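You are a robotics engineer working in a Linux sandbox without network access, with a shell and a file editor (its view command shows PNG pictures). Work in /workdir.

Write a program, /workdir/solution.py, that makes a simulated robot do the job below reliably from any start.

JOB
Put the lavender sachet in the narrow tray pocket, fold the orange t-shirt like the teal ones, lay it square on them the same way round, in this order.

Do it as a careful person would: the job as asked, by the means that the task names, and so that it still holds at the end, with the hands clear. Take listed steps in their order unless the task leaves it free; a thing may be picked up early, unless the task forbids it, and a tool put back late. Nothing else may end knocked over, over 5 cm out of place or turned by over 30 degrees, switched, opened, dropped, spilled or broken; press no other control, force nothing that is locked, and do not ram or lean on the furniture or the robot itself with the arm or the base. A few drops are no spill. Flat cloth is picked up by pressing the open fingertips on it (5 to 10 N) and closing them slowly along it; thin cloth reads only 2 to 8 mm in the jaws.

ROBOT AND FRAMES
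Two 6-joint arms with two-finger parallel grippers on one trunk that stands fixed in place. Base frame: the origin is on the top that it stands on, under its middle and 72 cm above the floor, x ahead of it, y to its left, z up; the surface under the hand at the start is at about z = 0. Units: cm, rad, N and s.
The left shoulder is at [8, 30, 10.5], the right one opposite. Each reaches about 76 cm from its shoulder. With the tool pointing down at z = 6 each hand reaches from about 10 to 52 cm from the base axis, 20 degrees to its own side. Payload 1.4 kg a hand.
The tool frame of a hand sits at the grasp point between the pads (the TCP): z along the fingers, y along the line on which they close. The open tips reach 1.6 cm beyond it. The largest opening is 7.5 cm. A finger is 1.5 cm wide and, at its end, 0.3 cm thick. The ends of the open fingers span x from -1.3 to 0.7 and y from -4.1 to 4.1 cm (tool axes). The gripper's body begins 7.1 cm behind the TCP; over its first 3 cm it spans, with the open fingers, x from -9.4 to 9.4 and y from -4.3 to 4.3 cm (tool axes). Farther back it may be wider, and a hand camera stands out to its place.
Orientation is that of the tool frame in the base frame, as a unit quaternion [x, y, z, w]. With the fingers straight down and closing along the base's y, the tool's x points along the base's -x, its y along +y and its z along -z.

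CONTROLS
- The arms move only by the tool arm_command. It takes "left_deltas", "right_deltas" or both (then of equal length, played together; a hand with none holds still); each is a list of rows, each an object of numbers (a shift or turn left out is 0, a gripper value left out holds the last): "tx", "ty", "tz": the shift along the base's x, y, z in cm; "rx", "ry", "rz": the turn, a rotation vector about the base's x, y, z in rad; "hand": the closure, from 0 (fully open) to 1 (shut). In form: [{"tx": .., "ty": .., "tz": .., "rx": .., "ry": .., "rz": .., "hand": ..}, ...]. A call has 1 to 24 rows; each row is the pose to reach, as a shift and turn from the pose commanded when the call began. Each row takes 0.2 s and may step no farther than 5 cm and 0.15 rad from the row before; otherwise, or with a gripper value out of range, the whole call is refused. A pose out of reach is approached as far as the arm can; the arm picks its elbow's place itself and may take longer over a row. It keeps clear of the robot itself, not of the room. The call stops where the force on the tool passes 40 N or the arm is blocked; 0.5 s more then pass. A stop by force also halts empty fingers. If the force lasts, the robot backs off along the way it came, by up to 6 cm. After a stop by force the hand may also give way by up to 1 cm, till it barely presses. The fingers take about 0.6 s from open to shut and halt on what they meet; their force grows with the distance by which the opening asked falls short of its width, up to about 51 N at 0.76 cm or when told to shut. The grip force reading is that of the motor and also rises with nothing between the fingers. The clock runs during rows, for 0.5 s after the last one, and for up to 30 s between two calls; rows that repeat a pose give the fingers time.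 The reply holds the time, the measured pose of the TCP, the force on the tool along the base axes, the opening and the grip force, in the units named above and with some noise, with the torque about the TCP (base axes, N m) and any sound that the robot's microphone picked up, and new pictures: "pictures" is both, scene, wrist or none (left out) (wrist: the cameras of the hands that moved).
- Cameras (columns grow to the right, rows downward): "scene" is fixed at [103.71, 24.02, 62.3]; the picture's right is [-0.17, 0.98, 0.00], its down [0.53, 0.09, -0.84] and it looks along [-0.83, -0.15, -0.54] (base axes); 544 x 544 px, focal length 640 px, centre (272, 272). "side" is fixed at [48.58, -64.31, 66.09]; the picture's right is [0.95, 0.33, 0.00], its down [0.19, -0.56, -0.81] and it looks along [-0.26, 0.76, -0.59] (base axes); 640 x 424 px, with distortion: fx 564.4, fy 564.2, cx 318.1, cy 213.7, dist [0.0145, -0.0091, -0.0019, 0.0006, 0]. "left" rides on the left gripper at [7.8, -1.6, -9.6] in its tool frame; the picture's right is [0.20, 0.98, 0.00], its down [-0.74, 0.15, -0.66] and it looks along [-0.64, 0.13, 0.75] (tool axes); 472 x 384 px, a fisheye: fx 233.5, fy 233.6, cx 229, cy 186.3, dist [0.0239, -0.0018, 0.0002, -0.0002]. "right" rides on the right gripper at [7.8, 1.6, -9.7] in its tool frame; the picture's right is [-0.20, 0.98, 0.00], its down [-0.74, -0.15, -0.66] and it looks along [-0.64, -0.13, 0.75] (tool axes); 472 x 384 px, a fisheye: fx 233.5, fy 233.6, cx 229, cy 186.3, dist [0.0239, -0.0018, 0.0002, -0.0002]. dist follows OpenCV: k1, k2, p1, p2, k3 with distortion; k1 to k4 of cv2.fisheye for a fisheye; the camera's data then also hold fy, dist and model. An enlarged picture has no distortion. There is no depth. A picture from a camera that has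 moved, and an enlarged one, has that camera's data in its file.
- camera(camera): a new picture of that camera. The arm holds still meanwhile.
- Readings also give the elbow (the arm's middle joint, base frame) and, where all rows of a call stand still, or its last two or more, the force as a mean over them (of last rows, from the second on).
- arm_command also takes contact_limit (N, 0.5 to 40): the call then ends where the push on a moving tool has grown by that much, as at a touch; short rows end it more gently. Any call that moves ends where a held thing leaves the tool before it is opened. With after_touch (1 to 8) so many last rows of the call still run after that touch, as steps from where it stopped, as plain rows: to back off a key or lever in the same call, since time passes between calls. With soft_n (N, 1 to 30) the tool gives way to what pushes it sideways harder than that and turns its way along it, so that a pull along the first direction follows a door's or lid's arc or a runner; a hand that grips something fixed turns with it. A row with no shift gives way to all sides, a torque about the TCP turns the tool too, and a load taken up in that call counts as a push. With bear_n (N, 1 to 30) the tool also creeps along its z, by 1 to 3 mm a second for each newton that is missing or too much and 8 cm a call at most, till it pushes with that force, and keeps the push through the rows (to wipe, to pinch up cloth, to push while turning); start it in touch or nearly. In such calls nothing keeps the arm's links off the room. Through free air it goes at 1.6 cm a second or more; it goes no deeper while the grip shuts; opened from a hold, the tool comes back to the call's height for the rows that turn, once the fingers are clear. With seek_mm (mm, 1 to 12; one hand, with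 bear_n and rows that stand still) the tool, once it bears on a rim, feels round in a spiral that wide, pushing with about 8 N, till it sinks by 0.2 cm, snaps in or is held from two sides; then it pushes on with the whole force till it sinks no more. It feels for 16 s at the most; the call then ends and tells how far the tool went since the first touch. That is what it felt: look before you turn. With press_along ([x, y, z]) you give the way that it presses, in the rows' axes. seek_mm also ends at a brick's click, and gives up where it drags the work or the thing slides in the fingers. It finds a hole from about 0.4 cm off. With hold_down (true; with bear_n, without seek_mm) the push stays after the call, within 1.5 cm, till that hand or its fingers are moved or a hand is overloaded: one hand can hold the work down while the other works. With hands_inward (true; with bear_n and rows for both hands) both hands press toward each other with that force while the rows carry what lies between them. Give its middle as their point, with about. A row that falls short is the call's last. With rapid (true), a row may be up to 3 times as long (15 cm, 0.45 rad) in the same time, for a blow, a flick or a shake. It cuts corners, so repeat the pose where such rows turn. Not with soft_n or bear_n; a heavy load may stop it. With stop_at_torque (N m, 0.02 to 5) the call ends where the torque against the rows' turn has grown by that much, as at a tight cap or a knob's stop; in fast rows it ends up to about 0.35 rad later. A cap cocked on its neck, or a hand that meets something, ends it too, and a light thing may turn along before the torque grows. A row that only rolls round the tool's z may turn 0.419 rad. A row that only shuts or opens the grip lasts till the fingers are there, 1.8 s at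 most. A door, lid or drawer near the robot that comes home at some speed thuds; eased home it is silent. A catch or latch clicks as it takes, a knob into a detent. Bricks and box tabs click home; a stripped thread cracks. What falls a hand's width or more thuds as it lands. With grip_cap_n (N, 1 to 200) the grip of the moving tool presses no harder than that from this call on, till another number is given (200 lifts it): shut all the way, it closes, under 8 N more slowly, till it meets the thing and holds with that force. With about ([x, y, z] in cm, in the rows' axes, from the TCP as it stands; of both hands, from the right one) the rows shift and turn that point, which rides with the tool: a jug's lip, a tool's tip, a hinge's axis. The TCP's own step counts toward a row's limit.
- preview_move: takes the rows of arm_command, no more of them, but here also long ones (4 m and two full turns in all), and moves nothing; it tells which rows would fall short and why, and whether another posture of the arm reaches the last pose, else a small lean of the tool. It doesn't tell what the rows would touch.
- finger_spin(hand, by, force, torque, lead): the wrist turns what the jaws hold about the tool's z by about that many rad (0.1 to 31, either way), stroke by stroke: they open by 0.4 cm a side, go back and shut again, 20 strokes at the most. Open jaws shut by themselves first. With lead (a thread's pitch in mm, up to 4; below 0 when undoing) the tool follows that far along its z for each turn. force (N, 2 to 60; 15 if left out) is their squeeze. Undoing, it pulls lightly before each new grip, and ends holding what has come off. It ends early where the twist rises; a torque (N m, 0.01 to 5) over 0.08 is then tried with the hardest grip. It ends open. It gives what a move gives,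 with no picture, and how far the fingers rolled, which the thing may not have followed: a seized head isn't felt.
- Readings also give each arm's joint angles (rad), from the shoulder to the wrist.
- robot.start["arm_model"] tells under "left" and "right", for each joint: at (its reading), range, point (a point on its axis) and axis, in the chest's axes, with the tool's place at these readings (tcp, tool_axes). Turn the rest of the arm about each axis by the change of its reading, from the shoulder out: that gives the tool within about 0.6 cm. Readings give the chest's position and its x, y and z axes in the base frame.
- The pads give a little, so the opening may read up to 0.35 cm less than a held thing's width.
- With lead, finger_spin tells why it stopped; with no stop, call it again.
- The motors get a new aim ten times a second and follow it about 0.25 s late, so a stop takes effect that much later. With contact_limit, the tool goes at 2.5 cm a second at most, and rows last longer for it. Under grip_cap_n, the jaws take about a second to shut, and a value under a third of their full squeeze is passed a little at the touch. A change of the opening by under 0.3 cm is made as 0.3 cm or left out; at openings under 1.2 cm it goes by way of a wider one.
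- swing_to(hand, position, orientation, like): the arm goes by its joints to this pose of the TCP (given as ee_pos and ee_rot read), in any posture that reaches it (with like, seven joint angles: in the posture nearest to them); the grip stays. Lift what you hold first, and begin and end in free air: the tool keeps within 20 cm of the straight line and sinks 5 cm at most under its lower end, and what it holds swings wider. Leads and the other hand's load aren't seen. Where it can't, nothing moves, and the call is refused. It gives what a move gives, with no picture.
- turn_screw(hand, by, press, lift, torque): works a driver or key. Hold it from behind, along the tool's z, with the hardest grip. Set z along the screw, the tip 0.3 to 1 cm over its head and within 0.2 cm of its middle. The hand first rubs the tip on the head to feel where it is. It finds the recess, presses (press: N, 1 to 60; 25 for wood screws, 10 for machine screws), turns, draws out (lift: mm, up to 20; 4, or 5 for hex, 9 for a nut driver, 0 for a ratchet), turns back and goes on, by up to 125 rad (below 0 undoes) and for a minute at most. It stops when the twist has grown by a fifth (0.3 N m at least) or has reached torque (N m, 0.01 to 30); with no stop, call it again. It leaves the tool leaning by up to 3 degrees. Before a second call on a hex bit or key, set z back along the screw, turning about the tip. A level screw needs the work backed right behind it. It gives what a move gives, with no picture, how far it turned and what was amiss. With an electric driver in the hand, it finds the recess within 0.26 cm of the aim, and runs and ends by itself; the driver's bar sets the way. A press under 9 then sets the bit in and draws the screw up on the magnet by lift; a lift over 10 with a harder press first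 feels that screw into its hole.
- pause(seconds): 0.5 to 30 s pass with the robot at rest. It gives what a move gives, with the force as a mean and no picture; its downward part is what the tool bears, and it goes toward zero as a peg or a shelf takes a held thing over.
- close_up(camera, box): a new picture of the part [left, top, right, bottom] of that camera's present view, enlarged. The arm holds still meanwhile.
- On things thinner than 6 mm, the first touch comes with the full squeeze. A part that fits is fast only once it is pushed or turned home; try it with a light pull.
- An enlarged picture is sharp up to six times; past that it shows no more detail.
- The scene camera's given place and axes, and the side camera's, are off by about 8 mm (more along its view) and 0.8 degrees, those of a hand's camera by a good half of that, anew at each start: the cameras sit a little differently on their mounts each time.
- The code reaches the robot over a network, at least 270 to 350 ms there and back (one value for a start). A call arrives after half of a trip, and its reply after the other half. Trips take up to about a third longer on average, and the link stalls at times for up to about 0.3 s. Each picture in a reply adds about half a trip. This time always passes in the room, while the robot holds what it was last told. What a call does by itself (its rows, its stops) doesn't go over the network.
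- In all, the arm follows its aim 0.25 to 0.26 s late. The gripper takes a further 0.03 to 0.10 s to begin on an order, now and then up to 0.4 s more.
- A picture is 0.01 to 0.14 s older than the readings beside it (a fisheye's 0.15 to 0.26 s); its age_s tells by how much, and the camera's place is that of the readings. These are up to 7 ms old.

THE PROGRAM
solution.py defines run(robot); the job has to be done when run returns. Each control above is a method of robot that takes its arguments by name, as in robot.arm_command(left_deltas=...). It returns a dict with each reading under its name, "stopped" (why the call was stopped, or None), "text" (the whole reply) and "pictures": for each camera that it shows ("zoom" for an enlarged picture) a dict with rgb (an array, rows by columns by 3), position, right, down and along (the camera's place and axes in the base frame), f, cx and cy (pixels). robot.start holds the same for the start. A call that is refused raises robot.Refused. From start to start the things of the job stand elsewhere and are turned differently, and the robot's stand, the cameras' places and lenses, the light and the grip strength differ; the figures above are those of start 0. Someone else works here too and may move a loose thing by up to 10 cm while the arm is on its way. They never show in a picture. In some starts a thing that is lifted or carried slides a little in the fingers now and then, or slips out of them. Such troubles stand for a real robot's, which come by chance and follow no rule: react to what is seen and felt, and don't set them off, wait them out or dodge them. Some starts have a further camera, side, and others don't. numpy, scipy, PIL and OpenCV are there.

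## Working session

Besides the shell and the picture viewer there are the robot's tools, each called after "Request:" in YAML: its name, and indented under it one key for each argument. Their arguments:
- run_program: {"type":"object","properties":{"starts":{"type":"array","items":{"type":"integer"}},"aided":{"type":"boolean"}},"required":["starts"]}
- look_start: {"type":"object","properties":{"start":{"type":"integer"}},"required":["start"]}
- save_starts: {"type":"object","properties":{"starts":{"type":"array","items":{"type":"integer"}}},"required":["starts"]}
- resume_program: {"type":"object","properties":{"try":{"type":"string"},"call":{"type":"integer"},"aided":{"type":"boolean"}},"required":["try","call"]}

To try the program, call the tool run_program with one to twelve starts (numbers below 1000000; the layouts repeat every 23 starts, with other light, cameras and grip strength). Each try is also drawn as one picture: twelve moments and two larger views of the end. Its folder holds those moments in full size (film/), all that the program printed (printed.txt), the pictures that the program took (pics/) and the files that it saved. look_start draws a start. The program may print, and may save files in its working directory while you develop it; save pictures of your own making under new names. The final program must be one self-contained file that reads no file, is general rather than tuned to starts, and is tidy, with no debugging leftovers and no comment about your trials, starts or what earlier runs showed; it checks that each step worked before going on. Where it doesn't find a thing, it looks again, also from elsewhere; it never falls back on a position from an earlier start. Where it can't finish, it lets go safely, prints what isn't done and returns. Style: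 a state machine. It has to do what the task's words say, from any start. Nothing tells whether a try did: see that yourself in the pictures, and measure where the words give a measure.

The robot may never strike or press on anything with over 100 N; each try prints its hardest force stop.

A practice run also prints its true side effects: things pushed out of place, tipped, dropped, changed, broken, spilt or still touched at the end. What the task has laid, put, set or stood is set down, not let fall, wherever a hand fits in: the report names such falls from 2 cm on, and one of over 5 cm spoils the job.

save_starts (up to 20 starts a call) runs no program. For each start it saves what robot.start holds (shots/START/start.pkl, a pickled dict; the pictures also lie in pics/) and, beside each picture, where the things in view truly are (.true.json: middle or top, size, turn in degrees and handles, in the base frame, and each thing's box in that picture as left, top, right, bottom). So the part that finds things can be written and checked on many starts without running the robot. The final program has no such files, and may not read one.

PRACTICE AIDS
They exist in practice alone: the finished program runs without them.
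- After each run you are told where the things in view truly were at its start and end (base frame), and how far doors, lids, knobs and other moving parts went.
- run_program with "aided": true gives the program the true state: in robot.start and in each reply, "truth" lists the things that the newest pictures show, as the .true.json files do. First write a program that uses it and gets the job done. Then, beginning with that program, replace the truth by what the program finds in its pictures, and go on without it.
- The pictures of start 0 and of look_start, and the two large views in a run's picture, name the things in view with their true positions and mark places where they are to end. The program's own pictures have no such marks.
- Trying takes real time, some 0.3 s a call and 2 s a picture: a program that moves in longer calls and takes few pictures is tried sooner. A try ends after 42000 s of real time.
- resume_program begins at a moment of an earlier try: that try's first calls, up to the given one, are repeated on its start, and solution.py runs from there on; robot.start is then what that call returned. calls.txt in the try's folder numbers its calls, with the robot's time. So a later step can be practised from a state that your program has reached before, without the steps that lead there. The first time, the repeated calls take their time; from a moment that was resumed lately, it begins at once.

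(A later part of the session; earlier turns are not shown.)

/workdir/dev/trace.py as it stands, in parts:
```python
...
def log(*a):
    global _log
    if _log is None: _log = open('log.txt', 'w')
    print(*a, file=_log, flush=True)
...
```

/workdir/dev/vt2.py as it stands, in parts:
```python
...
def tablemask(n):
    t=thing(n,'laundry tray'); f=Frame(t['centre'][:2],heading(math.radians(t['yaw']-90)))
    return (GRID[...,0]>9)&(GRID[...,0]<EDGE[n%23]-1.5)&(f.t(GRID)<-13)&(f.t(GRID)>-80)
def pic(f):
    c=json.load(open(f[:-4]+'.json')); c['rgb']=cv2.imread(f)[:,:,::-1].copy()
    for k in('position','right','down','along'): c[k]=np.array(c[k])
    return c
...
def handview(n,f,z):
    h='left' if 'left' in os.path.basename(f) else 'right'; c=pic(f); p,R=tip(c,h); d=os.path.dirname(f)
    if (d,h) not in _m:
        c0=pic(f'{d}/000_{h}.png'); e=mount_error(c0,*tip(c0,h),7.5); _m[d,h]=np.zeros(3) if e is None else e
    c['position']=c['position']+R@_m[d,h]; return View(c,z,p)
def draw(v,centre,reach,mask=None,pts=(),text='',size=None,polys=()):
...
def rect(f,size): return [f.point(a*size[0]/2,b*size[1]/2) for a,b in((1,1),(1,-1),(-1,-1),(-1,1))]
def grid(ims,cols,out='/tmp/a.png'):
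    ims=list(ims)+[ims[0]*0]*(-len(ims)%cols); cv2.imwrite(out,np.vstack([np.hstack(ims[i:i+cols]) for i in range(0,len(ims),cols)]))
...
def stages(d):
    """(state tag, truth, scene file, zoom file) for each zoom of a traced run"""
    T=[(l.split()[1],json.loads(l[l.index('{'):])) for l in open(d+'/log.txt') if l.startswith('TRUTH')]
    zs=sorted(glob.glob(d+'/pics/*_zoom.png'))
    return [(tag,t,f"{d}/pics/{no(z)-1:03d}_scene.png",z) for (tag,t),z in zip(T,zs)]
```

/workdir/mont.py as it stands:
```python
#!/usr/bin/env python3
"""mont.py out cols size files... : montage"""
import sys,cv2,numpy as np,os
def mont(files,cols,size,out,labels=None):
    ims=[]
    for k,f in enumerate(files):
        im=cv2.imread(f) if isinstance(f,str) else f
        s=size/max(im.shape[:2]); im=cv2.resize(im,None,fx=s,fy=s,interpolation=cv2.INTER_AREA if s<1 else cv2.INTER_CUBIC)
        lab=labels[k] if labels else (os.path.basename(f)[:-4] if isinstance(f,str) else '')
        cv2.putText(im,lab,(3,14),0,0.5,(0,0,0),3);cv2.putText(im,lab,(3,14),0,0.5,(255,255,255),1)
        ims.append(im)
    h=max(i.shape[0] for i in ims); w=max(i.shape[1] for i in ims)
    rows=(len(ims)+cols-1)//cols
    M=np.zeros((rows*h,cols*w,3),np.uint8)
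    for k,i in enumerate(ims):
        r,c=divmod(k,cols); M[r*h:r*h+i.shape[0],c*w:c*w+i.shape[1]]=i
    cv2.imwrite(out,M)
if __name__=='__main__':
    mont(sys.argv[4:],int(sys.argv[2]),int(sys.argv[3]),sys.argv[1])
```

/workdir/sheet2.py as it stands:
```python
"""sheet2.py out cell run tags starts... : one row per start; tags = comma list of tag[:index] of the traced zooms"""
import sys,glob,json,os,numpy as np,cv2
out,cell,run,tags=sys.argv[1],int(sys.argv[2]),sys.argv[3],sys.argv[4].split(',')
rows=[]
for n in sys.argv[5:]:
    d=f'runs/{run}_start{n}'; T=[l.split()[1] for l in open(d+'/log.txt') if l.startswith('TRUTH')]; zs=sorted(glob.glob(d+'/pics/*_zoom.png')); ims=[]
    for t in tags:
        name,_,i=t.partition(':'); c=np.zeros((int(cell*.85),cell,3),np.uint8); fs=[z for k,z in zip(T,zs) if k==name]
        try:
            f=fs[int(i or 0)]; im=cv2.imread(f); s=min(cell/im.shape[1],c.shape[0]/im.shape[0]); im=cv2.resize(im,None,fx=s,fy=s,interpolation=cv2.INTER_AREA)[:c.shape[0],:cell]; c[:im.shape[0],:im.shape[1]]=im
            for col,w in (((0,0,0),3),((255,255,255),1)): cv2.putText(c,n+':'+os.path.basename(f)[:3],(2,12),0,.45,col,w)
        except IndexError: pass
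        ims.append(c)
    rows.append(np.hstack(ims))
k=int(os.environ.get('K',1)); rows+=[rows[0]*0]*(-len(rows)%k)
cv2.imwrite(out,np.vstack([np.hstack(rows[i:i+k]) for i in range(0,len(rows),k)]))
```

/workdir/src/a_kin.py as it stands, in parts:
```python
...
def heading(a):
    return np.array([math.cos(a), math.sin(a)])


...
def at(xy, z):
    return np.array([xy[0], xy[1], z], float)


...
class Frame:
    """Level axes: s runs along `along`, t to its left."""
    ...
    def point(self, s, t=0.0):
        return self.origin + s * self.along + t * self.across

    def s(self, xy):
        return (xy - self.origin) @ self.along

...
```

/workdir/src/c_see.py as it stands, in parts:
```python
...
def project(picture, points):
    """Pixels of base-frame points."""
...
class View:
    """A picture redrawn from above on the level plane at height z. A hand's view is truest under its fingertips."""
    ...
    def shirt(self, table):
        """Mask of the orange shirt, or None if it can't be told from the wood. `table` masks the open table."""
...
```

```bash
cd /workdir
K=2 python sheet2.py /tmp/a.png 190 016 check_flat:-1,fold_sides:-1,check_fold:0,stack:0,check_stack:0 6 11 13 14 17 18 19 21; grep -H "VARIANT\|VERDICT\|TEAL" runs/016_start{6,11,13,14,17,18,19,21}/log.txt | sed 's/runs.016_start//;s/.log.txt//' | cut -c1-200
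```

```text
6:VARIANT 1.8 4.5 4.0 2.4 0.1
6:TEAL moved [0.0, 0.0, 0.0] 0.0 errors [0.9, -1.3, 0.6, 2.0]
6:VERDICT s [-10.2, -8.9, 10.1, 6.8] t [5.7, -9.4, -8.8, 10.9] top 10.3 neck [-10.0, -1.8, 5.7] own [[-8.5, -3.7, 6.5], [-6.8, -0.1, 5.9], [1.5, 7.2, 7.6], [3.2, -3.1, 5.8]]
11:VARIANT 2.8 4.5 4.0 1.9 0.0
11:TEAL moved [0.0, 0.0, 0.0] 0.0 errors [3.3, -0.8, -3.0, 0.3]
11:VERDICT s [-13.1, -9.7, 8.3, 5.8] t [6.6, -11.4, -7.4, 11.2] top 9.1 neck [-11.8, -0.7, 4.4] own [[-8.7, -3.6, 5.9], [-7.0, 5.3, 6.3], [-0.3, 5.5, 6.6], [-1.6, -2.2, 5.7]]
13:VARIANT 1.8 4.0 4.6 2.4 0.1
13:TEAL moved [-0.1, 0.0, 0.0] 1.0 errors [1.0, -1.6, 1.7, 1.5]
13:VERDICT s [-12.5, -9.7, 9.4, 7.1] t [7.5, -8.9, -6.7, 10.8] top 9.1 neck [-11.3, -0.4, 4.8] own [[-7.8, -0.7, 5.8], [-9.2, 1.5, 6.2], [0.3, 6.6, 6.4], [0.6, -3.5, 5.8]]
14:VARIANT 2.8 5.0 3.6 2.4 0.1
14:TEAL moved [0.0, 0.0, 0.0] 0.0 errors [1.4, -1.6, 0.2, 0.4]
14:VERDICT s [-12.0, -11.3, 8.0, 7.9] t [8.3, -8.6, -8.5, 9.3] top 8.8 neck [-11.7, 0.2, 4.4] own [[-9.3, -2.0, 5.6], [-8.1, 0.6, 6.2], [0.7, 2.5, 7.2], [1.0, -2.6, 5.6]]
17:VARIANT 2.8 4.0 4.6 1.9 0.0
17:TEAL moved [-0.1, -0.1, 0.0] 1.0 errors [0.5, -1.4, -0.3, 3.8]
17:VERDICT s [-11.6, -10.4, 9.0, 8.1] t [7.7, -10.1, -10.0, 9.2] top 9.3 neck [-11.7, -1.4, 4.9] own [[-7.3, -3.1, 5.7], [-7.2, 0.6, 6.0], [-0.0, 6.3, 5.9], [1.5, -2.6, 5.3]]
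18:VARIANT 1.8 5.0 3.6 2.4 0.1
18:TEAL moved [-0.1, 0.0, 0.0] 0.0 errors [4.1, -2.2, -0.6, 0.2]
18:VERDICT s [-6.3, -5.7, 5.1, 6.4] t [7.0, -9.1, -7.8, 8.5] top 11.2 neck [-3.4, 1.4, 4.9] own [[-1.0, 0.4, 5.6], [1.6, 3.9, 5.5], [2.9, 4.5, 8.5], [0.3, -8.4, 8.3]]
19:VARIANT 2.8 4.5 4.0 2.4 0.1
19:TEAL moved [0.0, 0.0, 0.0] 0.0 errors [-0.5, -0.4, -5.7, 5.5]
19:VERDICT s [-14.5, -10.9, 10.6, 4.8] t [5.1, -10.4, -8.4, 11.5] top 9.2 neck [-12.4, -2.7, 3.3] own [[-7.7, -5.9, 5.6], [-6.1, -0.6, 6.3], [-2.9, 4.8, 5.9], [0.2, -3.5, 5.6]]
21:VARIANT 1.8 4.0 4.6 1.9 0.0
21:TEAL moved [-0.1, 0.0, 0.0] 0.0 errors [2.2, -0.3, -0.3, -1.0]
21:VERDICT s [-7.9, 6.7, 10.2, -10.9] t [-10.0, -11.2, 6.6, 8.0] top 10.0 neck [-10.7, -0.7, 4.9] own [[-4.2, -3.8, 5.7], [-6.5, -0.3, 6.4], [1.5, -0.8, 7.4], [2.7, -5.8, 6.4]]
```

View /tmp/a.png

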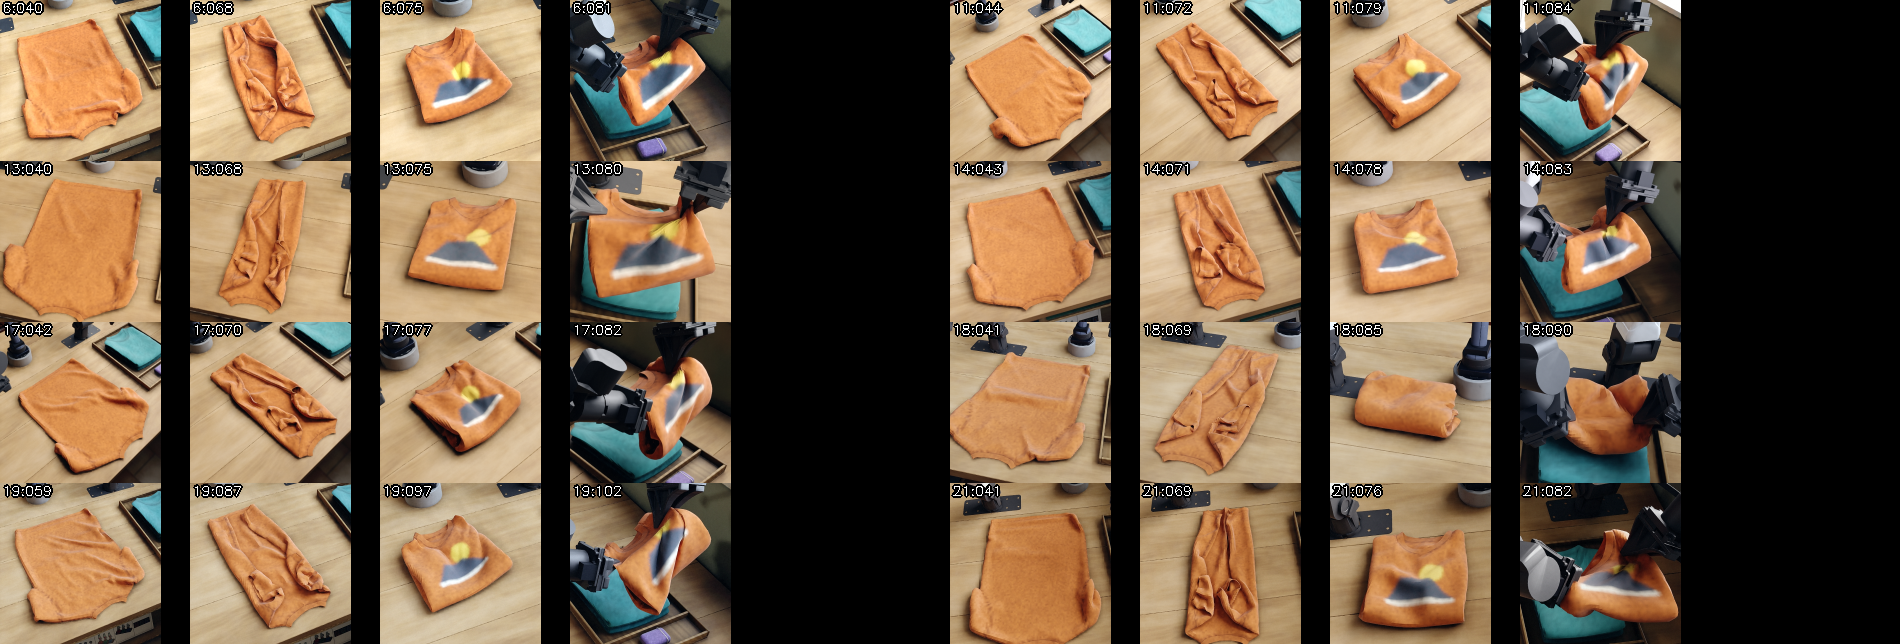

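```bash
cd /workdir; cat > fin.py <<'EOF'
"""fin.py run starts... : final scene crop and last wrist picture rectified, with the pile's true outline"""
exec(open('/workdir/dev/vt2.py').read())
run=sys.argv[1]; ims=[]; C=int(os.environ.get('C',310))
for n in map(int,sys.argv[2:]):
    d=f'runs/{run}_start{n}'; L=open(d+'/log.txt').read().splitlines(); E=json.loads([l for l in L if l.startswith('END')][-1][4:])
    t=max((t for t in E if 'teal' in t['name']),key=lambda t:t['centre'][2]); s=[t for t in E if 'orange' in t['name']][0]; f=Frame(t['centre'][:2],heading(math.radians(t['yaw']-90)))
    c=pic(sorted(glob.glob(d+'/pics/*_scene.png'))[-1]); u=project(c,np.array([at(f.point(2),5)]))[0].astype(int)
    im=cv2.copyMakeBorder(c['rgb'][:,:,::-1].copy(),200,200,200,200,0)[u[1]+200-115:u[1]+200+115,u[0]+200-115:u[0]+200+115]; im=cv2.resize(im,(C,C),interpolation=cv2.INTER_CUBIC); ims.append(im)
    w=sorted(glob.glob(d+'/pics/*_left.png'))[-1]
    ims.append(draw(handview(n,w,6.5),f.origin,17,None,[(s['neck'],(0,0,255))],f'{n}',C,[(rect(f,(22.9,18.9)),(255,255,0)),(np.array(s['corners']),(0,255,0))]))
grid(ims,int(os.environ.get('K',6)))
EOF
python fin.py 016 6 11 13 14 17 19 21
```

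```text
(no output)
```

View /tmp/a.png

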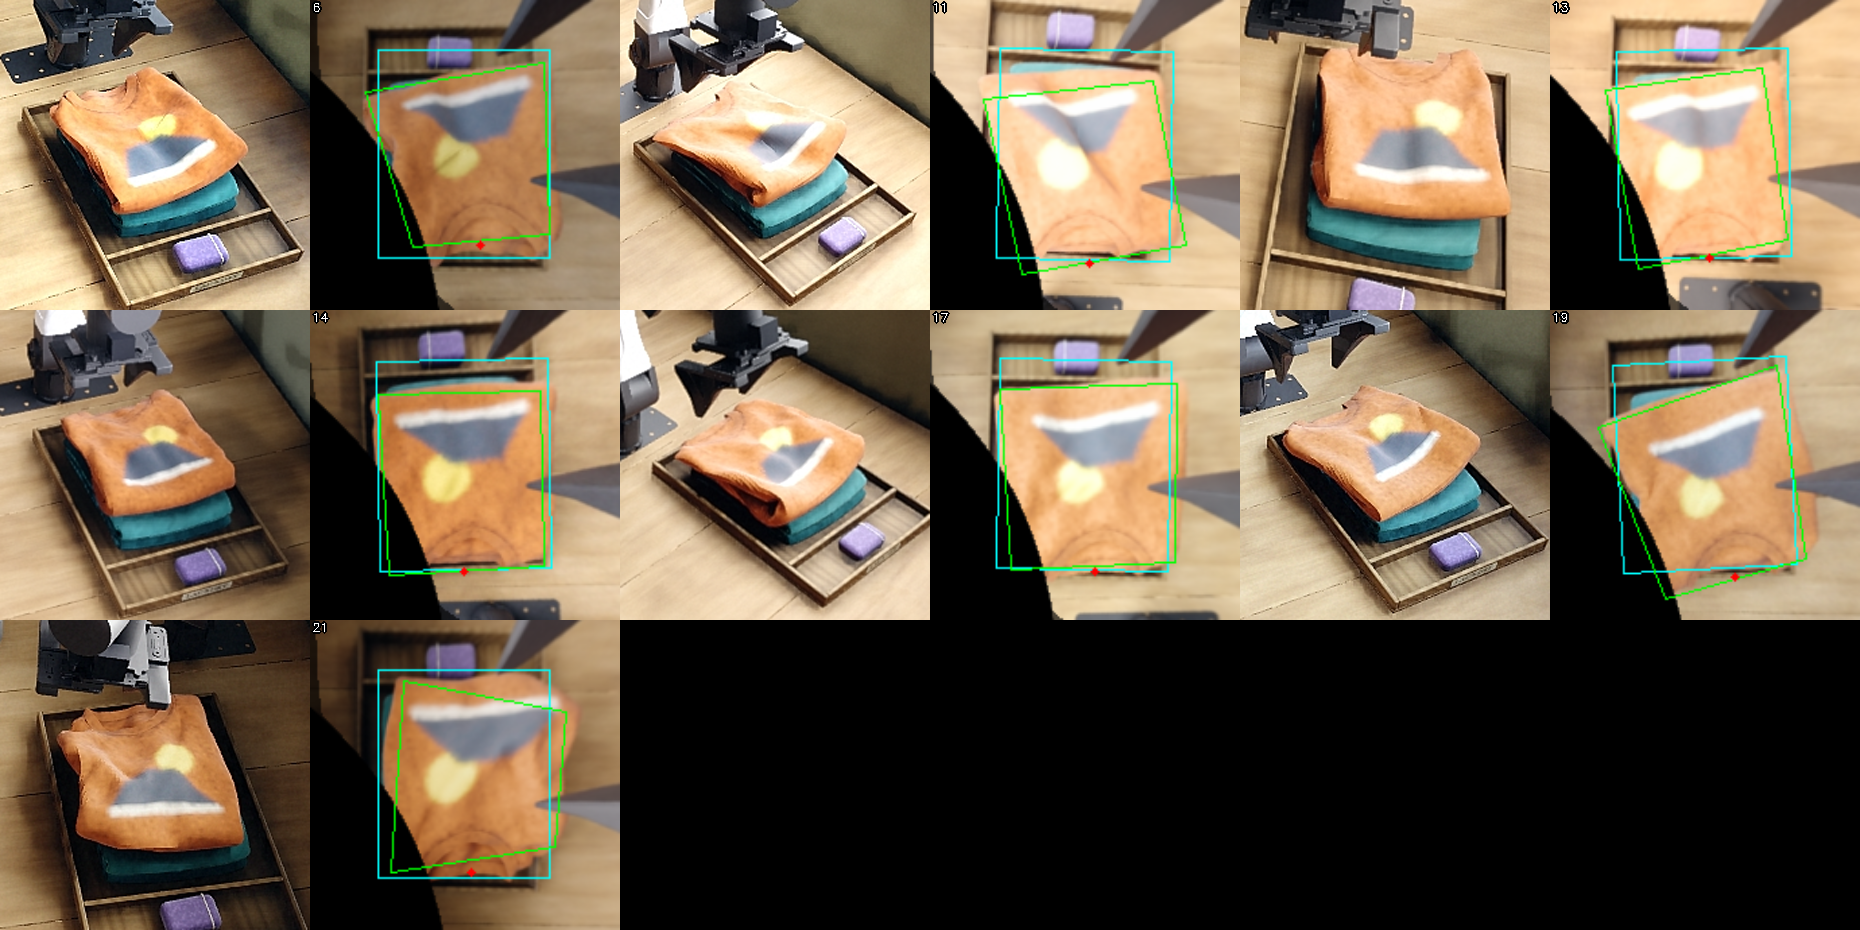

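```bash
cd /workdir; cat > pk.py <<'EOF'
"""pk.py run starts: packet truth on the table (shirt frame), while held on the pile and at the end (pile frame)"""
exec(open('/workdir/dev/vt2.py').read())
run=sys.argv[1]; ims=[]
R=lambda v:np.round(np.array(v,float),1).tolist()
for n in map(int,sys.argv[2:]):
    d=f'runs/{run}_start{n}'; L=open(d+'/log.txt').read().splitlines(); E=json.loads([l for l in L if l.startswith('END')][-1][4:])
    m=re.search(r'hem (\[.*?\]) dir (\S+)',[l for l in L if 'MEASURE' in l][-1]); S=Frame(eval(m[1]),heading(math.radians(float(m[2]))))
    t=max((t for t in E if 'teal' in t['name']),key=lambda t:t['centre'][2]); P=Frame(t['centre'][:2],heading(math.radians(t['yaw']-90)))
    st=stages(d); print('==',n,[l for l in L if 'VARIANT' in l][0],'dir',m[2],[l for l in L if 'PILE err' in l][-1].strip())
    def show(tag,f,s):
        q=np.array(s['corners']+s['own_corners'][:2]+[s['neck']]); c=np.c_[f.s(q[:,:2]),f.t(q[:,:2]),q[:,2]]; b=c[:4]; o=np.argsort(b[:,0]); nr,fr=b[o[:2]],b[o[2:]]; nr,fr=nr[np.argsort(-nr[:,1])],fr[np.argsort(-fr[:,1])]
        print(f'  {tag:6s} near',R(nr[:,:2]),'far',R(fr[:,:2]),'hem',R(c[4:6,:2]),'neck',R(c[6]),'top',s['top_z'],s['lies_open'])
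    a=[x for x in st if x[0]=='check_fold'][-1]; show('table',S,a[1])
    i=[k for k,l in enumerate(L) if l.startswith('STATE stack')][0]; print('  ',[l.strip() for l in L[i:i+3]][1:], [R([S.s(np.array(eval(g))),S.t(np.array(eval(g)))]) for l in L[i:i+8] for g in re.findall(r'GRIP \w+ (\[.*?\])',l)])
    W=[l for l in L[i:] if l.startswith('[') and 'l cmd' in l and 'r cmd' in l]
    for l,f in ((W[1],S),(W[4],P)): print('   hands',[(R([f.s(np.array(eval(p))[:2]),f.t(np.array(eval(p))[:2]),eval(p)[2]]),w) for p,w in re.findall(r'at(\[.*?\]) Fz\S+ (w\S+)',l)],end='')
    print()
    b=[x for x in st if x[0]=='stack']; show('held',P,b[-1][1]); show('end',P,[t for t in E if 'orange' in t['name']][0])
    v=View(pic(a[2]),1.7); ims.append(draw(v,S.point(9),17,v.shirt(tablemask(n)),[],str(n),270)); z=cv2.imread(b[-1][3]); ims.append(cv2.resize(z,(270,270),interpolation=cv2.INTER_AREA))
grid(ims,6)
EOF
python pk.py 016 6 11 13 14 17 19 21
```

```text
== 6 VARIANT 1.8 4.5 4.0 2.4 0.1 dir 2.9 PILE err s -0.3 t -0.3 yaw 0.9 pocket -0.3
  table  near [[-0.2, 6.3], [-0.2, -9.2]] far [[16.7, 9.6], [18.6, -10.2]] hem [[0.5, -2.9], [1.9, -0.8]] neck [-1.4, -1.7, 1.9] top 5.1 0.25
   ['extents [-2.9, 19.5, -9.6, 9.2]', 'extents [3.0, 6.0, -9.5, 7.2]'] [[4.5, 8.0], [4.5, -9.5]]
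   hands [([4.7, 3.5, 0.8], 'w0.8'), ([4.7, -5.2, 0.9], 'w0.8')]   hands [([-4.2, 3.6, 7.5], 'w0.76'), ([-4.1, -6.2, 7.4], 'w0.76')]
  held   near [[-11.7, 3.1], [-8.2, -9.3]] far [[6.7, 10.8], [10.0, -8.8]] hem [[-8.3, -3.9], [-6.8, -0.1]] neck [-9.8, -1.9, 6.2] top 11.0 0.23
  end    near [[-10.2, 5.7], [-8.9, -9.4]] far [[6.8, 10.9], [10.1, -8.8]] hem [[-8.5, -3.7], [-6.8, -0.1]] neck [-10.0, -1.8, 5.7] top 10.3 0.25
== 11 VARIANT 2.8 4.5 4.0 1.9 0.0 dir 2.5 PILE err s -0.7 t 0.7 yaw -0.6 pocket -0.7
  table  near [[-1.2, 8.6], [0.1, -8.9]] far [[17.9, 10.2], [19.2, -9.5]] hem [[2.0, -2.9], [3.9, 5.0]] neck [-0.7, 1.6, 0.6] top 4.2 0.26
   ['extents [-0.8, 20.1, -10.1, 9.4]', 'extents [3.0, 6.0, -9.8, 8.6]'] [[4.5, 8.7], [4.5, -9.1]]
   hands [([4.5, 3.6, 0.7], 'w0.73'), ([4.6, -3.9, 1.1], 'w0.62')]   hands [([-5.9, 5.3, 6.8], 'w0.7'), ([-5.9, -3.9, 7.8], 'w0.6')]
  held   near [[-13.5, 5.3], [-9.2, -8.0]] far [[5.9, 11.5], [8.0, -7.3]] hem [[-8.3, -2.2], [-6.6, 5.1]] neck [-11.1, 1.2, 5.0] top 10.5 0.22
  end    near [[-13.1, 6.6], [-9.7, -11.4]] far [[5.8, 11.2], [8.3, -7.4]] hem [[-8.7, -3.6], [-7.0, 5.3]] neck [-11.8, -0.7, 4.4] top 9.1 0.26
== 13 VARIANT 1.8 4.0 4.6 2.4 0.1 dir 2.3 PILE err s -0.7 t -0.4 yaw 0.6 pocket -0.8
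  table  near [[-1.2, 6.8], [0.6, -10.5]] far [[19.5, 8.1], [19.9, -9.4]] hem [[2.8, -2.2], [1.4, 0.2]] neck [-0.7, -1.3, 0.2] top 4.1 0.26
   ['extents [-1.3, 20.3, -9.7, 8.3]', 'extents [2.5, 5.5, -9.5, 8.1]'] [[4.0, 7.8], [4.0, -10.0]]
   hands [([4.0, 3.8, 0.6], 'w0.81'), ([4.2, -5.5, 1.1], 'w0.71')]   hands [([-6.4, 5.0, 7.6], 'w0.71'), ([-6.3, -5.7, 7.8], 'w0.43')]
  held   near [[-12.6, 6.4], [-10.4, -7.4]] far [[7.0, 10.7], [9.3, -6.7]] hem [[-7.8, -0.7], [-9.2, 1.6]] neck [-11.0, -0.3, 4.9] top 10.4 0.24
  end    near [[-12.5, 7.5], [-9.7, -8.9]] far [[7.1, 10.8], [9.4, -6.7]] hem [[-7.8, -0.7], [-9.2, 1.5]] neck [-11.3, -0.4, 4.8] top 9.1 0.25
== 14 VARIANT 2.8 5.0 3.6 2.4 0.1 dir -0.3 PILE err s -0.5 t -0.0 yaw 2.4 pocket -0.6
  table  near [[0.7, 8.4], [-0.6, -7.3]] far [[20.2, 8.4], [19.3, -9.4]] hem [[2.1, -2.5], [2.7, 0.9]] neck [-0.3, 0.7, 0.2] top 4.2 0.27
   ['extents [-0.8, 21.2, -10.3, 9.1]', 'extents [3.5, 6.4, -9.7, 8.5]'] [[5.1, 8.4], [5.1, -9.6]]
   hands [([5.3, 2.9, 0.9], 'w0.78'), ([5.4, -4.0, 0.8], 'w0.68')]   hands [([-6.0, 4.3, 7.5], 'w0.74'), ([-5.5, -4.8, 8.3], 'w0.67')]
  held   near [[-11.6, 7.0], [-11.0, -6.8]] far [[7.6, 9.3], [7.8, -8.5]] hem [[-9.3, -2.2], [-8.1, 0.6]] neck [-11.4, 0.2, 4.8] top 10.5 0.22
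  end    near [[-12.0, 8.3], [-11.3, -8.6]] far [[7.9, 9.3], [8.0, -8.5]] hem [[-9.3, -2.0], [-8.1, 0.6]] neck [-11.7, 0.2, 4.4] top 8.8 0.26
== 17 VARIANT 2.8 4.0 4.6 1.9 0.0 dir 3.6 PILE err s -0.5 t -0.4 yaw 1.9 pocket -0.4
  table  near [[-1.4, 7.4], [-1.0, -9.4]] far [[19.0, 8.5], [19.1, -9.6]] hem [[2.5, -2.6], [2.4, 0.4]] neck [-1.7, -0.7, 0.2] top 5.0 0.29
   ['extents [-2.3, 20.1, -9.2, 11.0]', 'extents [2.5, 5.5, -8.6, 10.1]'] [[4.0, 9.7], [4.0, -8.9]]
   hands [([4.2, 5.1, 0.5], 'w0.73'), ([4.3, -3.9, 1.0], 'w0.73')]   hands [([-5.6, 4.6, 7.2], 'w0.51'), ([-5.5, -5.8, 8.0], 'w0.7')]
  held   near [[-10.7, 8.3], [-9.9, -9.5]] far [[8.2, 9.2], [8.9, -9.9]] hem [[-7.2, -3.1], [-7.1, 0.7]] neck [-11.4, -0.8, 5.6] top 9.9 0.26
  end    near [[-11.6, 7.7], [-10.4, -10.1]] far [[8.1, 9.2], [9.0, -10.0]] hem [[-7.3, -3.1], [-7.2, 0.6]] neck [-11.7, -1.4, 4.9] top 9.3 0.28
== 19 VARIANT 2.8 4.5 4.0 2.4 0.1 dir 7.9 PILE err s -0.4 t -0.6 yaw 1.0 pocket -0.4
  table  near [[-3.4, 2.4], [1.4, -10.7]] far [[18.5, 9.1], [20.8, -11.4]] hem [[3.2, -6.2], [5.4, -1.4]] neck [-1.5, -2.2, 0.2] top 4.7 0.29
   ['extents [-1.5, 22.3, -12.3, 9.7]', 'extents [3.0, 6.0, -12.4, 7.6]'] [[4.6, 7.4], [4.5, -12.3]]
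   hands [([4.7, 1.5, 0.7], 'w0.76'), ([4.8, -6.4, 1.4], 'w0.62')]   hands [([-6.5, 3.1, 7.6], 'w0.74'), ([-6.3, -6.2, 8.7], 'w0.55')]
  held   near [[-13.3, 6.4], [-9.7, -9.6]] far [[4.7, 11.4], [10.4, -8.4]] hem [[-7.4, -5.2], [-6.1, 0.0]] neck [-12.3, -1.5, 4.9] top 10.8 0.27
  end    near [[-14.5, 5.1], [-10.9, -10.4]] far [[4.8, 11.5], [10.6, -8.4]] hem [[-7.7, -5.9], [-6.1, -0.6]] neck [-12.4, -2.7, 3.3] top 9.2 0.29
== 21 VARIANT 1.8 4.0 4.6 1.9 0.0 dir -2.5 PILE err s -0.5 t -1.2 yaw 1.6 pocket -0.5
  table  near [[-0.4, 10.9], [-0.8, -7.5]] far [[20.4, 9.7], [18.3, -8.9]] hem [[3.0, -1.4], [2.9, 2.6]] neck [-0.8, 2.9, 0.2] top 4.3 0.28
   ['extents [-1.5, 20.6, -10.4, 10.4]', 'extents [2.5, 5.5, -9.2, 10.5]'] [[4.0, 9.9], [4.0, -9.1]]
   hands [([4.0, 4.5, 1.5], 'w0.68'), ([4.0, -5.8, 1.3], 'w2.52')]   hands [([-6.2, 4.7, 6.9], 'w0.66'), ([-5.9, -6.0, 7.3], 'w1.57')]
  held   near [[-11.0, 7.1], [-7.0, -8.2]] far [[7.9, 10.1], [8.7, -6.0]] hem [[-3.6, -3.2], [-6.7, -0.4]] neck [-9.1, 0.6, 4.9] top 10.9 0.22
  end    near [[-10.9, 8.0], [-7.9, -10.0]] far [[10.2, 6.6], [6.7, -11.2]] hem [[-4.2, -3.8], [-6.5, -0.3]] neck [-10.7, -0.7, 4.9] top 10.0 0.26
```

View /tmp/a.png

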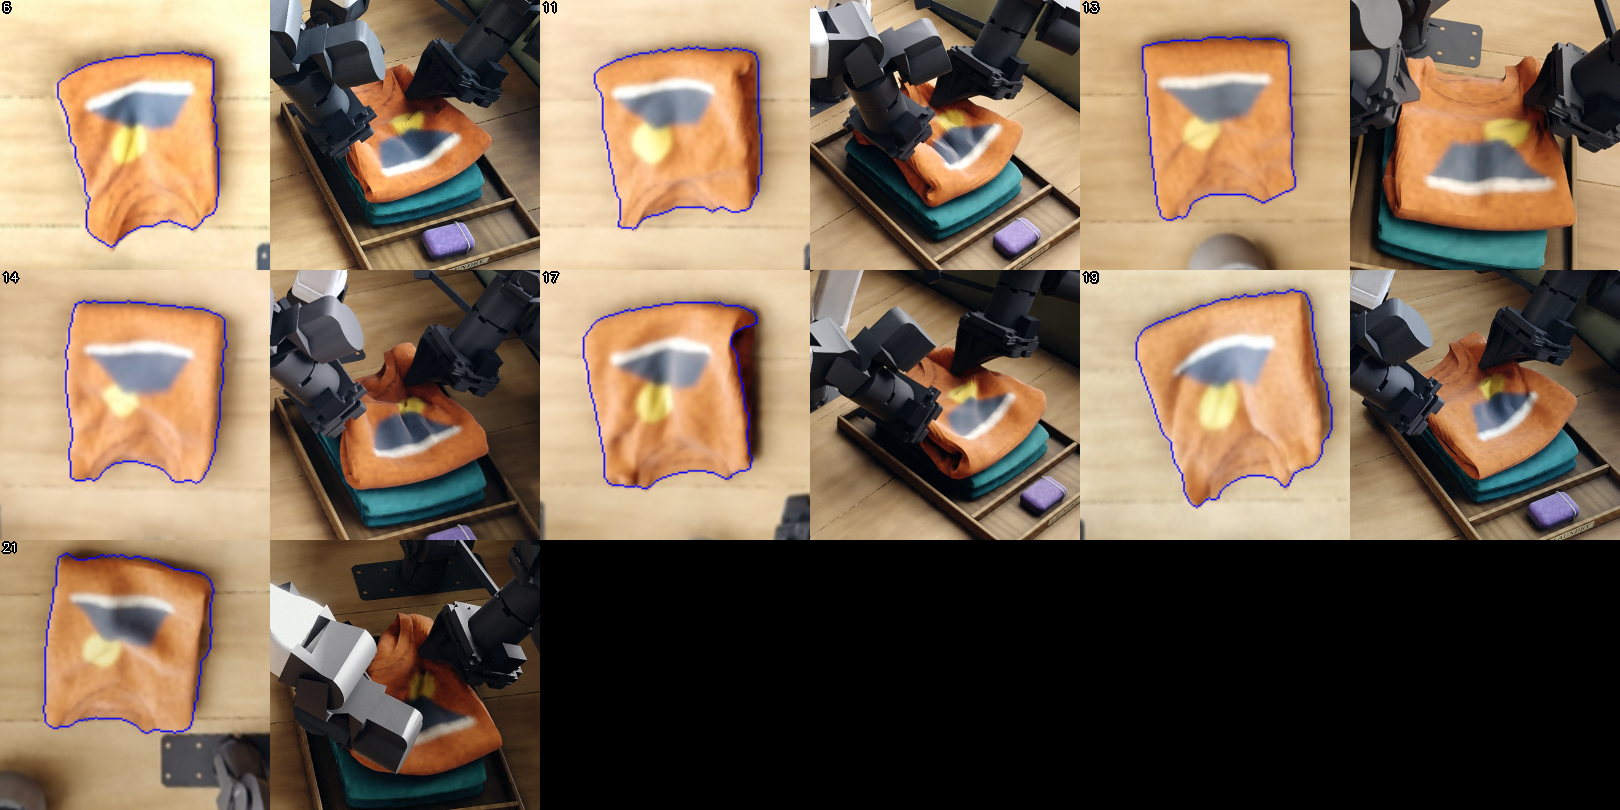

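```bash
cd /workdir; grep -v "TRUTH\|^END" runs/016_start16/log.txt | sed -n '1,42p' | cut -c1-150 | sed 's/ real [0-9]*//;s/ gap[0-9.]*//'; echo; grep -v "TRUTH\|^END" runs/016_start18/log.txt | grep -A9 -m1 "STATE fold_in_half" | cut -c1-420; echo; grep -v "TRUTH\|^END" runs/016_start21/log.txt | grep -A9 -m1 "STATE stack" | cut -c1-200; python - <<'EOF'
exec(open('/workdir/dev/vt2.py').read())
for run in('015','016'):
  for d in sorted(glob.glob(f'runs/{run}_start*')):
    try: st=stages(d)
    except Exception: continue
    a=[x for x in st if x[0]=='spread_by_hem']
    if a: t=a[0][1]; print(d[5:],[p[:2] for p in t['own_corners'][:2]],'neck',t['neck'],t['lies_open'],'flat tries',sum(x[0]=='check_flat' for x in st))
EOF
```

```text
VARIANT 1.8 4.5 4.0 1.9 0.0
STATE survey
[2.0] n6 l cmd[26.0, 26.0, 19.0] at[26.2, 26.0, 18.7] Fz3.0 w7.5 r cmd[26.0, -26.0, 19.0] at[26.5, -26.0, 18.9] Fz2.7 w7.5 scene
  PILE err s 2.6 t -0.7 yaw 1.0 pocket 2.6
[4.7] n7 l cmd[45.0, 23.2, 9.0] at[44.6, 22.9, 9.0] Fz-3.9 w7.5 left
  PILE err s -0.1 t -0.8 yaw 4.3 pocket -0.2
[6.4] n3 l cmd[42.2, 23.5, 9.0] at[42.1, 23.3, 8.4] Fz1.4 w7.5 left
  PILE err s 0.1 t -0.6 yaw 4.4 pocket 0.1
[10.8] n15 l cmd[52.4, 24.5, 6.0] at[52.4, 24.5, 5.9] Fz1.3 w7.5 left
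  POCKET err s -0.4 yaw 5.0
STATE stow_sachet
[14.3] n12 l cmd[26.0, 15.5, 19.0] at[26.4, 15.0, 18.8] Fz3.0 w7.5 r cmd[26.0, -36.5, 19.0] at[25.6, -36.1, 18.9] Fz-2.7 w7.5 scene
[18.5] n15 l cmd[55.6, 5.9, 4.2] at[55.4, 6.1, 3.7] Fz1.5 w7.5 left
[20.8] n6 l cmd[52.9, 5.5, 0.7] at[53.0, 5.6, 1.4] Fz4.4 w7.5 
[25.6] n1 l cmd[52.9, 5.5, 0.7] at[53.4, 5.5, 1.4] Fz0.2 w2.23 
[27.9] n5 l cmd[52.9, 5.5, 9.0] at[53.2, 5.8, 9.0] Fz-4.5 w7.46 
TROUBLE stow_sachet the fingers missed the sachet
[31.4] n13 l cmd[26.0, 15.5, 19.0] at[26.5, 15.5, 18.8] Fz1.7 w7.46 r cmd[26.0, -36.5, 19.0] at[25.7, -36.2, 19.0] Fz-1.7 w7.5 scene
STATE stow_sachet
[35.4] n14 l cmd[53.4, 6.3, 4.2] at[53.2, 6.5, 3.9] Fz2.3 w7.46 left
[37.8] n6 l cmd[54.6, 6.1, 0.7] at[54.8, 6.0, 1.6] Fz2.6 w7.46 
[42.5] n1 l cmd[54.6, 6.1, 0.7] at[54.7, 6.0, 1.2] Fz1.5 w2.18 
[44.9] n5 l cmd[54.6, 6.1, 9.0] at[54.6, 6.1, 8.0] Fz-1.8 w7.46 
TROUBLE stow_sachet the fingers missed the sachet
[48.2] n12 l cmd[26.0, 15.5, 19.0] at[26.3, 15.2, 18.9] Fz2.7 w7.46 r cmd[26.0, -36.5, 19.0] at[25.8, -36.3, 19.0] Fz-0.9 w7.5 scene
STATE stow_sachet
[52.2] n14 l cmd[55.0, 6.1, 4.2] at[54.8, 6.1, 3.5] Fz0.2 w7.46 left
TROUBLE stow_sachet the sachet is no longer where it was seen
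[55.8] n12 l cmd[26.0, 15.5, 19.0] at[26.4, 15.4, 19.0] Fz3.2 w7.46 r cmd[26.0, -36.5, 19.0] at[25.8, -36.3, 19.0] Fz-0.8 w7.5 scene
STATE stow_sachet
[60.4] n17 l cmd[51.3, 2.0, 4.2] at[51.2, 2.0, 3.4] Fz-0.8 w7.46 left
[62.8] n6 l cmd[51.3, 2.4, 0.7] at[51.0, 2.3, 1.0] Fz3.8 w7.46 
[67.3] n1 l cmd[51.3, 2.4, 0.7] at[51.2, 2.2, 0.8] Fz-0.4 w2.24 
[69.6] n5 l cmd[51.3, 2.4, 9.0] at[51.7, 2.3, 9.5] Fz-3.0 w7.5 
TROUBLE stow_sachet the fingers missed the sachet
[73.5] n15 l cmd[26.0, 15.5, 19.0] at[26.5, 15.4, 18.9] Fz2.2 w7.5 r cmd[26.0, -36.5, 19.0] at[25.8, -36.3, 19.1] Fz-0.6 w7.5 scene
STATE stow_sachet
[78.3] n18 l cmd[51.8, 1.8, 4.2] at[51.5, 1.7, 3.8] Fz1.2 w7.5 left
[80.7] n6 l cmd[51.7, 2.3, 0.7] at[51.7, 2.1, 1.1] Fz5.5 w7.5 
[85.4] n1 l cmd[51.7, 2.3, 0.7] at[51.8, 2.0, 1.0] Fz0.4 w2.21 
[87.7] n5 l cmd[51.7, 2.3, 9.0] at[51.9, 2.1, 9.9] Fz-1.1 w7.5 
TROUBLE stow_sachet the fingers missed the sachet

STATE fold_in_half
  collar [[42.4, 4.8], [41.7, -5.7]]
[177.8 real 10] n12 gap5.1 l cmd[49.8, -3.4, 4.8] at[50.2, -3.1, 5.8] Fz1.0 w4.85 r cmd[49.4, -18.5, 4.8] at[49.7, -18.9, 5.5] Fz1.9 w4.84 right/left
  GRIP left [50.9, -3.6] moved [-0.3, 0.0]  yaw -69 z [0.17, -0.45, -0.88]
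  GRIP right [50.1, -18.3] moved [-0.8, 0.0]  yaw 66 z [0.2, 0.44, -0.88]
[191.9 real 249] n13 gap5.1 l cmd[49.4, -3.3, -0.9] at[49.8, -4.0, 0.5] Fz2.6 w0.3 r cmd[48.6, -18.5, -0.9] at[49.2, -18.1, 0.6] Fz6.1 w0.3 
  FAULT a hand fell short | time_s: 197.4 left_ee_pos: [12.88, -1.29, 6.64] left_ee_rot: [0.547, 0.799, -0.145, 0.201] left_force: [1.4, -3.2, 2.0] left_ft_torque: [0.09, 0.03, -0.02] left_grip_width: 0.29 left_gripper_force: 19.8 left_joint angles: [1.37, -0.07, 0.0, 2.162, 0.552, 1.641, 0.152] left_elbow: [6.01, 29.89, 36.79
[197.4 real 110] n24 gap-2.8 l cmd[12.7, -1.9, 4.5] at[13.1, -2.0, 5.2] Fz2.0 w0.29 r cmd[12.3, -17.1, 4.5] at[12.6, -16.8, 5.3] Fz1.8 w0.28 
TROUBLE fold_in_half a hand fell short
[198.5 real 25] n1 gap1.7 l cmd[13.1, -2.0, 2.0] at[13.1, -2.3, 2.5] Fz2.6 w0.29 r cmd[12.6, -16.8, 2.0] at[12.8, -16.8, 2.3] Fz3.1 w0.28 

STATE stack
  extents [-1.5, 20.6, -10.4, 10.4]
  extents [2.5, 5.5, -9.2, 10.5]
[198.0 real 11] n12 gap6.5 l cmd[16.9, -7.5, 5.5] at[17.3, -7.4, 6.0] Fz2.3 w6.67 r cmd[16.7, -23.2, 5.5] at[16.8, -23.0, 5.7] Fz1.5 w6.61 right/left
  GRIP left [17.0, -6.2] moved [-0.0, -0.7]  yaw -2 z [-0.01, -0.2, -0.98]
  GRIP right [16.2, -25.2] moved [0.0, 0.0]  yaw 12 z [-0.58, 0.12, -0.81]
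[202.6 real 96] n16 gap4.8 l cmd[16.8, -10.6, -0.2] at[16.8, -11.6, 1.5] Fz5.7 w0.68 r cmd[16.4, -20.7, -0.2] at[16.3, -21.9, 1.3] Fz13.2 w2.52 
[204.7 real 64] n6 gap5.0 l cmd[21.8, -10.5, 10.8] at[21.7, -10.5, 10.9] Fz-2.3 w0.66 r cmd[21.3, -21.2, 10.8] at[21.1, -21.4, 10.3] Fz-3.2 w2.38 
[210.2 real 194] n23 gap6.1 l cmd[35.8, 23.8, 21.4] at[35.8, 23.8, 21.8] Fz1.4 w0.66 r cmd[36.1, 13.1, 21.4] at[36.3, 12.9, 21.8] Fz-2.1 w1.63 scene
[214.8 real 202] n15 gap5.9 l cmd[24.3, 23.5, 6.7] at[24.6, 23.5, 6.9] Fz1.6 w0.66 r cmd[24.6, 12.8, 6.7] at[24.9, 12.8, 7.3] Fz0.8 w1.57 scene
015_start0 [[24.5, -11.9], [33.4, 16.2]] neck [47.3, -2.4, 2.7] 0.66 flat tries 1
015_start1 [[26.7, -10.6], [30.7, 18.7]] neck [45.6, 0.1, 1.4] 0.67 flat tries 1
015_start10 [[26.3, -20.0], [32.0, 9.2]] neck [44.7, -9.1, 2.8] 0.65 flat tries 1
015_start12 [[27.1, -7.8], [31.5, 22.9]] neck [44.4, 2.9, 1.5] 0.66 flat tries 1
015_start15 [[25.9, -7.8], [29.1, 18.8]] neck [41.9, 2.1, 1.3] 0.62 flat tries 1
015_start2 [[27.5, -27.3], [28.1, 0.8]] neck [48.5, -13.8, 1.0] 0.71 flat tries 1
015_start3 [[25.7, -13.9], [32.6, 15.3]] neck [43.4, -3.8, 0.9] 0.65 flat tries 1
015_start4 [[25.3, -14.0], [31.6, 16.6]] neck [44.6, -3.6, 1.8] 0.68 flat tries 1
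015_start5 [[24.7, -19.0], [29.4, 10.1]] neck [44.4, -8.9, 0.6] 0.68 flat tries 1
015_start8 [[25.8, -15.7], [31.4, 14.2]] neck [44.8, -4.7, 1.7] 0.67 flat tries 1
016_start11 [[26.3, -13.8], [33.3, 16.6]] neck [46.4, -4.3, 1.3] 0.69 flat tries 1
016_start13 [[26.0, -5.7], [32.5, 22.4]] neck [42.7, 2.5, 0.7] 0.61 flat tries 1
016_start14 [[26.5, -8.0], [33.0, 20.7]] neck [45.4, 1.7, 0.7] 0.65 flat tries 1
016_start17 [[25.1, -5.2], [32.5, 21.7]] neck [44.4, 3.6, 2.2] 0.67 flat tries 1
016_start18 [[25.3, -16.8], [30.4, 10.9]] neck [41.2, -9.0, 0.7] 0.63 flat tries 1
016_start19 [[26.3, -7.3], [33.0, 21.3]] neck [44.2, 1.6, 0.9] 0.65 flat tries 3
016_start21 [[25.1, -27.6], [29.5, 0.9]] neck [45.1, -16.3, 0.6] 0.69 flat tries 1
016_start22 [[25.5, -26.5], [29.2, 3.7]] neck [47.4, -13.9, 0.6] 0.7 flat tries 1
016_start6 [[26.4, -12.8], [34.0, 15.6]] neck [45.4, -4.7, 1.1] 0.66 flat tries 1
016_start7 [[24.2, -22.4], [28.8, 6.3]] neck [44.9, -13.4, 1.3] 0.71 flat tries 1
016_start9 [[24.7, -26.3], [30.0, 3.9]] neck [45.4, -16.4, 0.6] 0.7 flat tries 1
```

```bash
cd /workdir; python mont.py /tmp/b.png 5 380 $(ls runs/016_start16/pics/*_left.png | sed -n '4,13p')
```

```text
(no output)
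```

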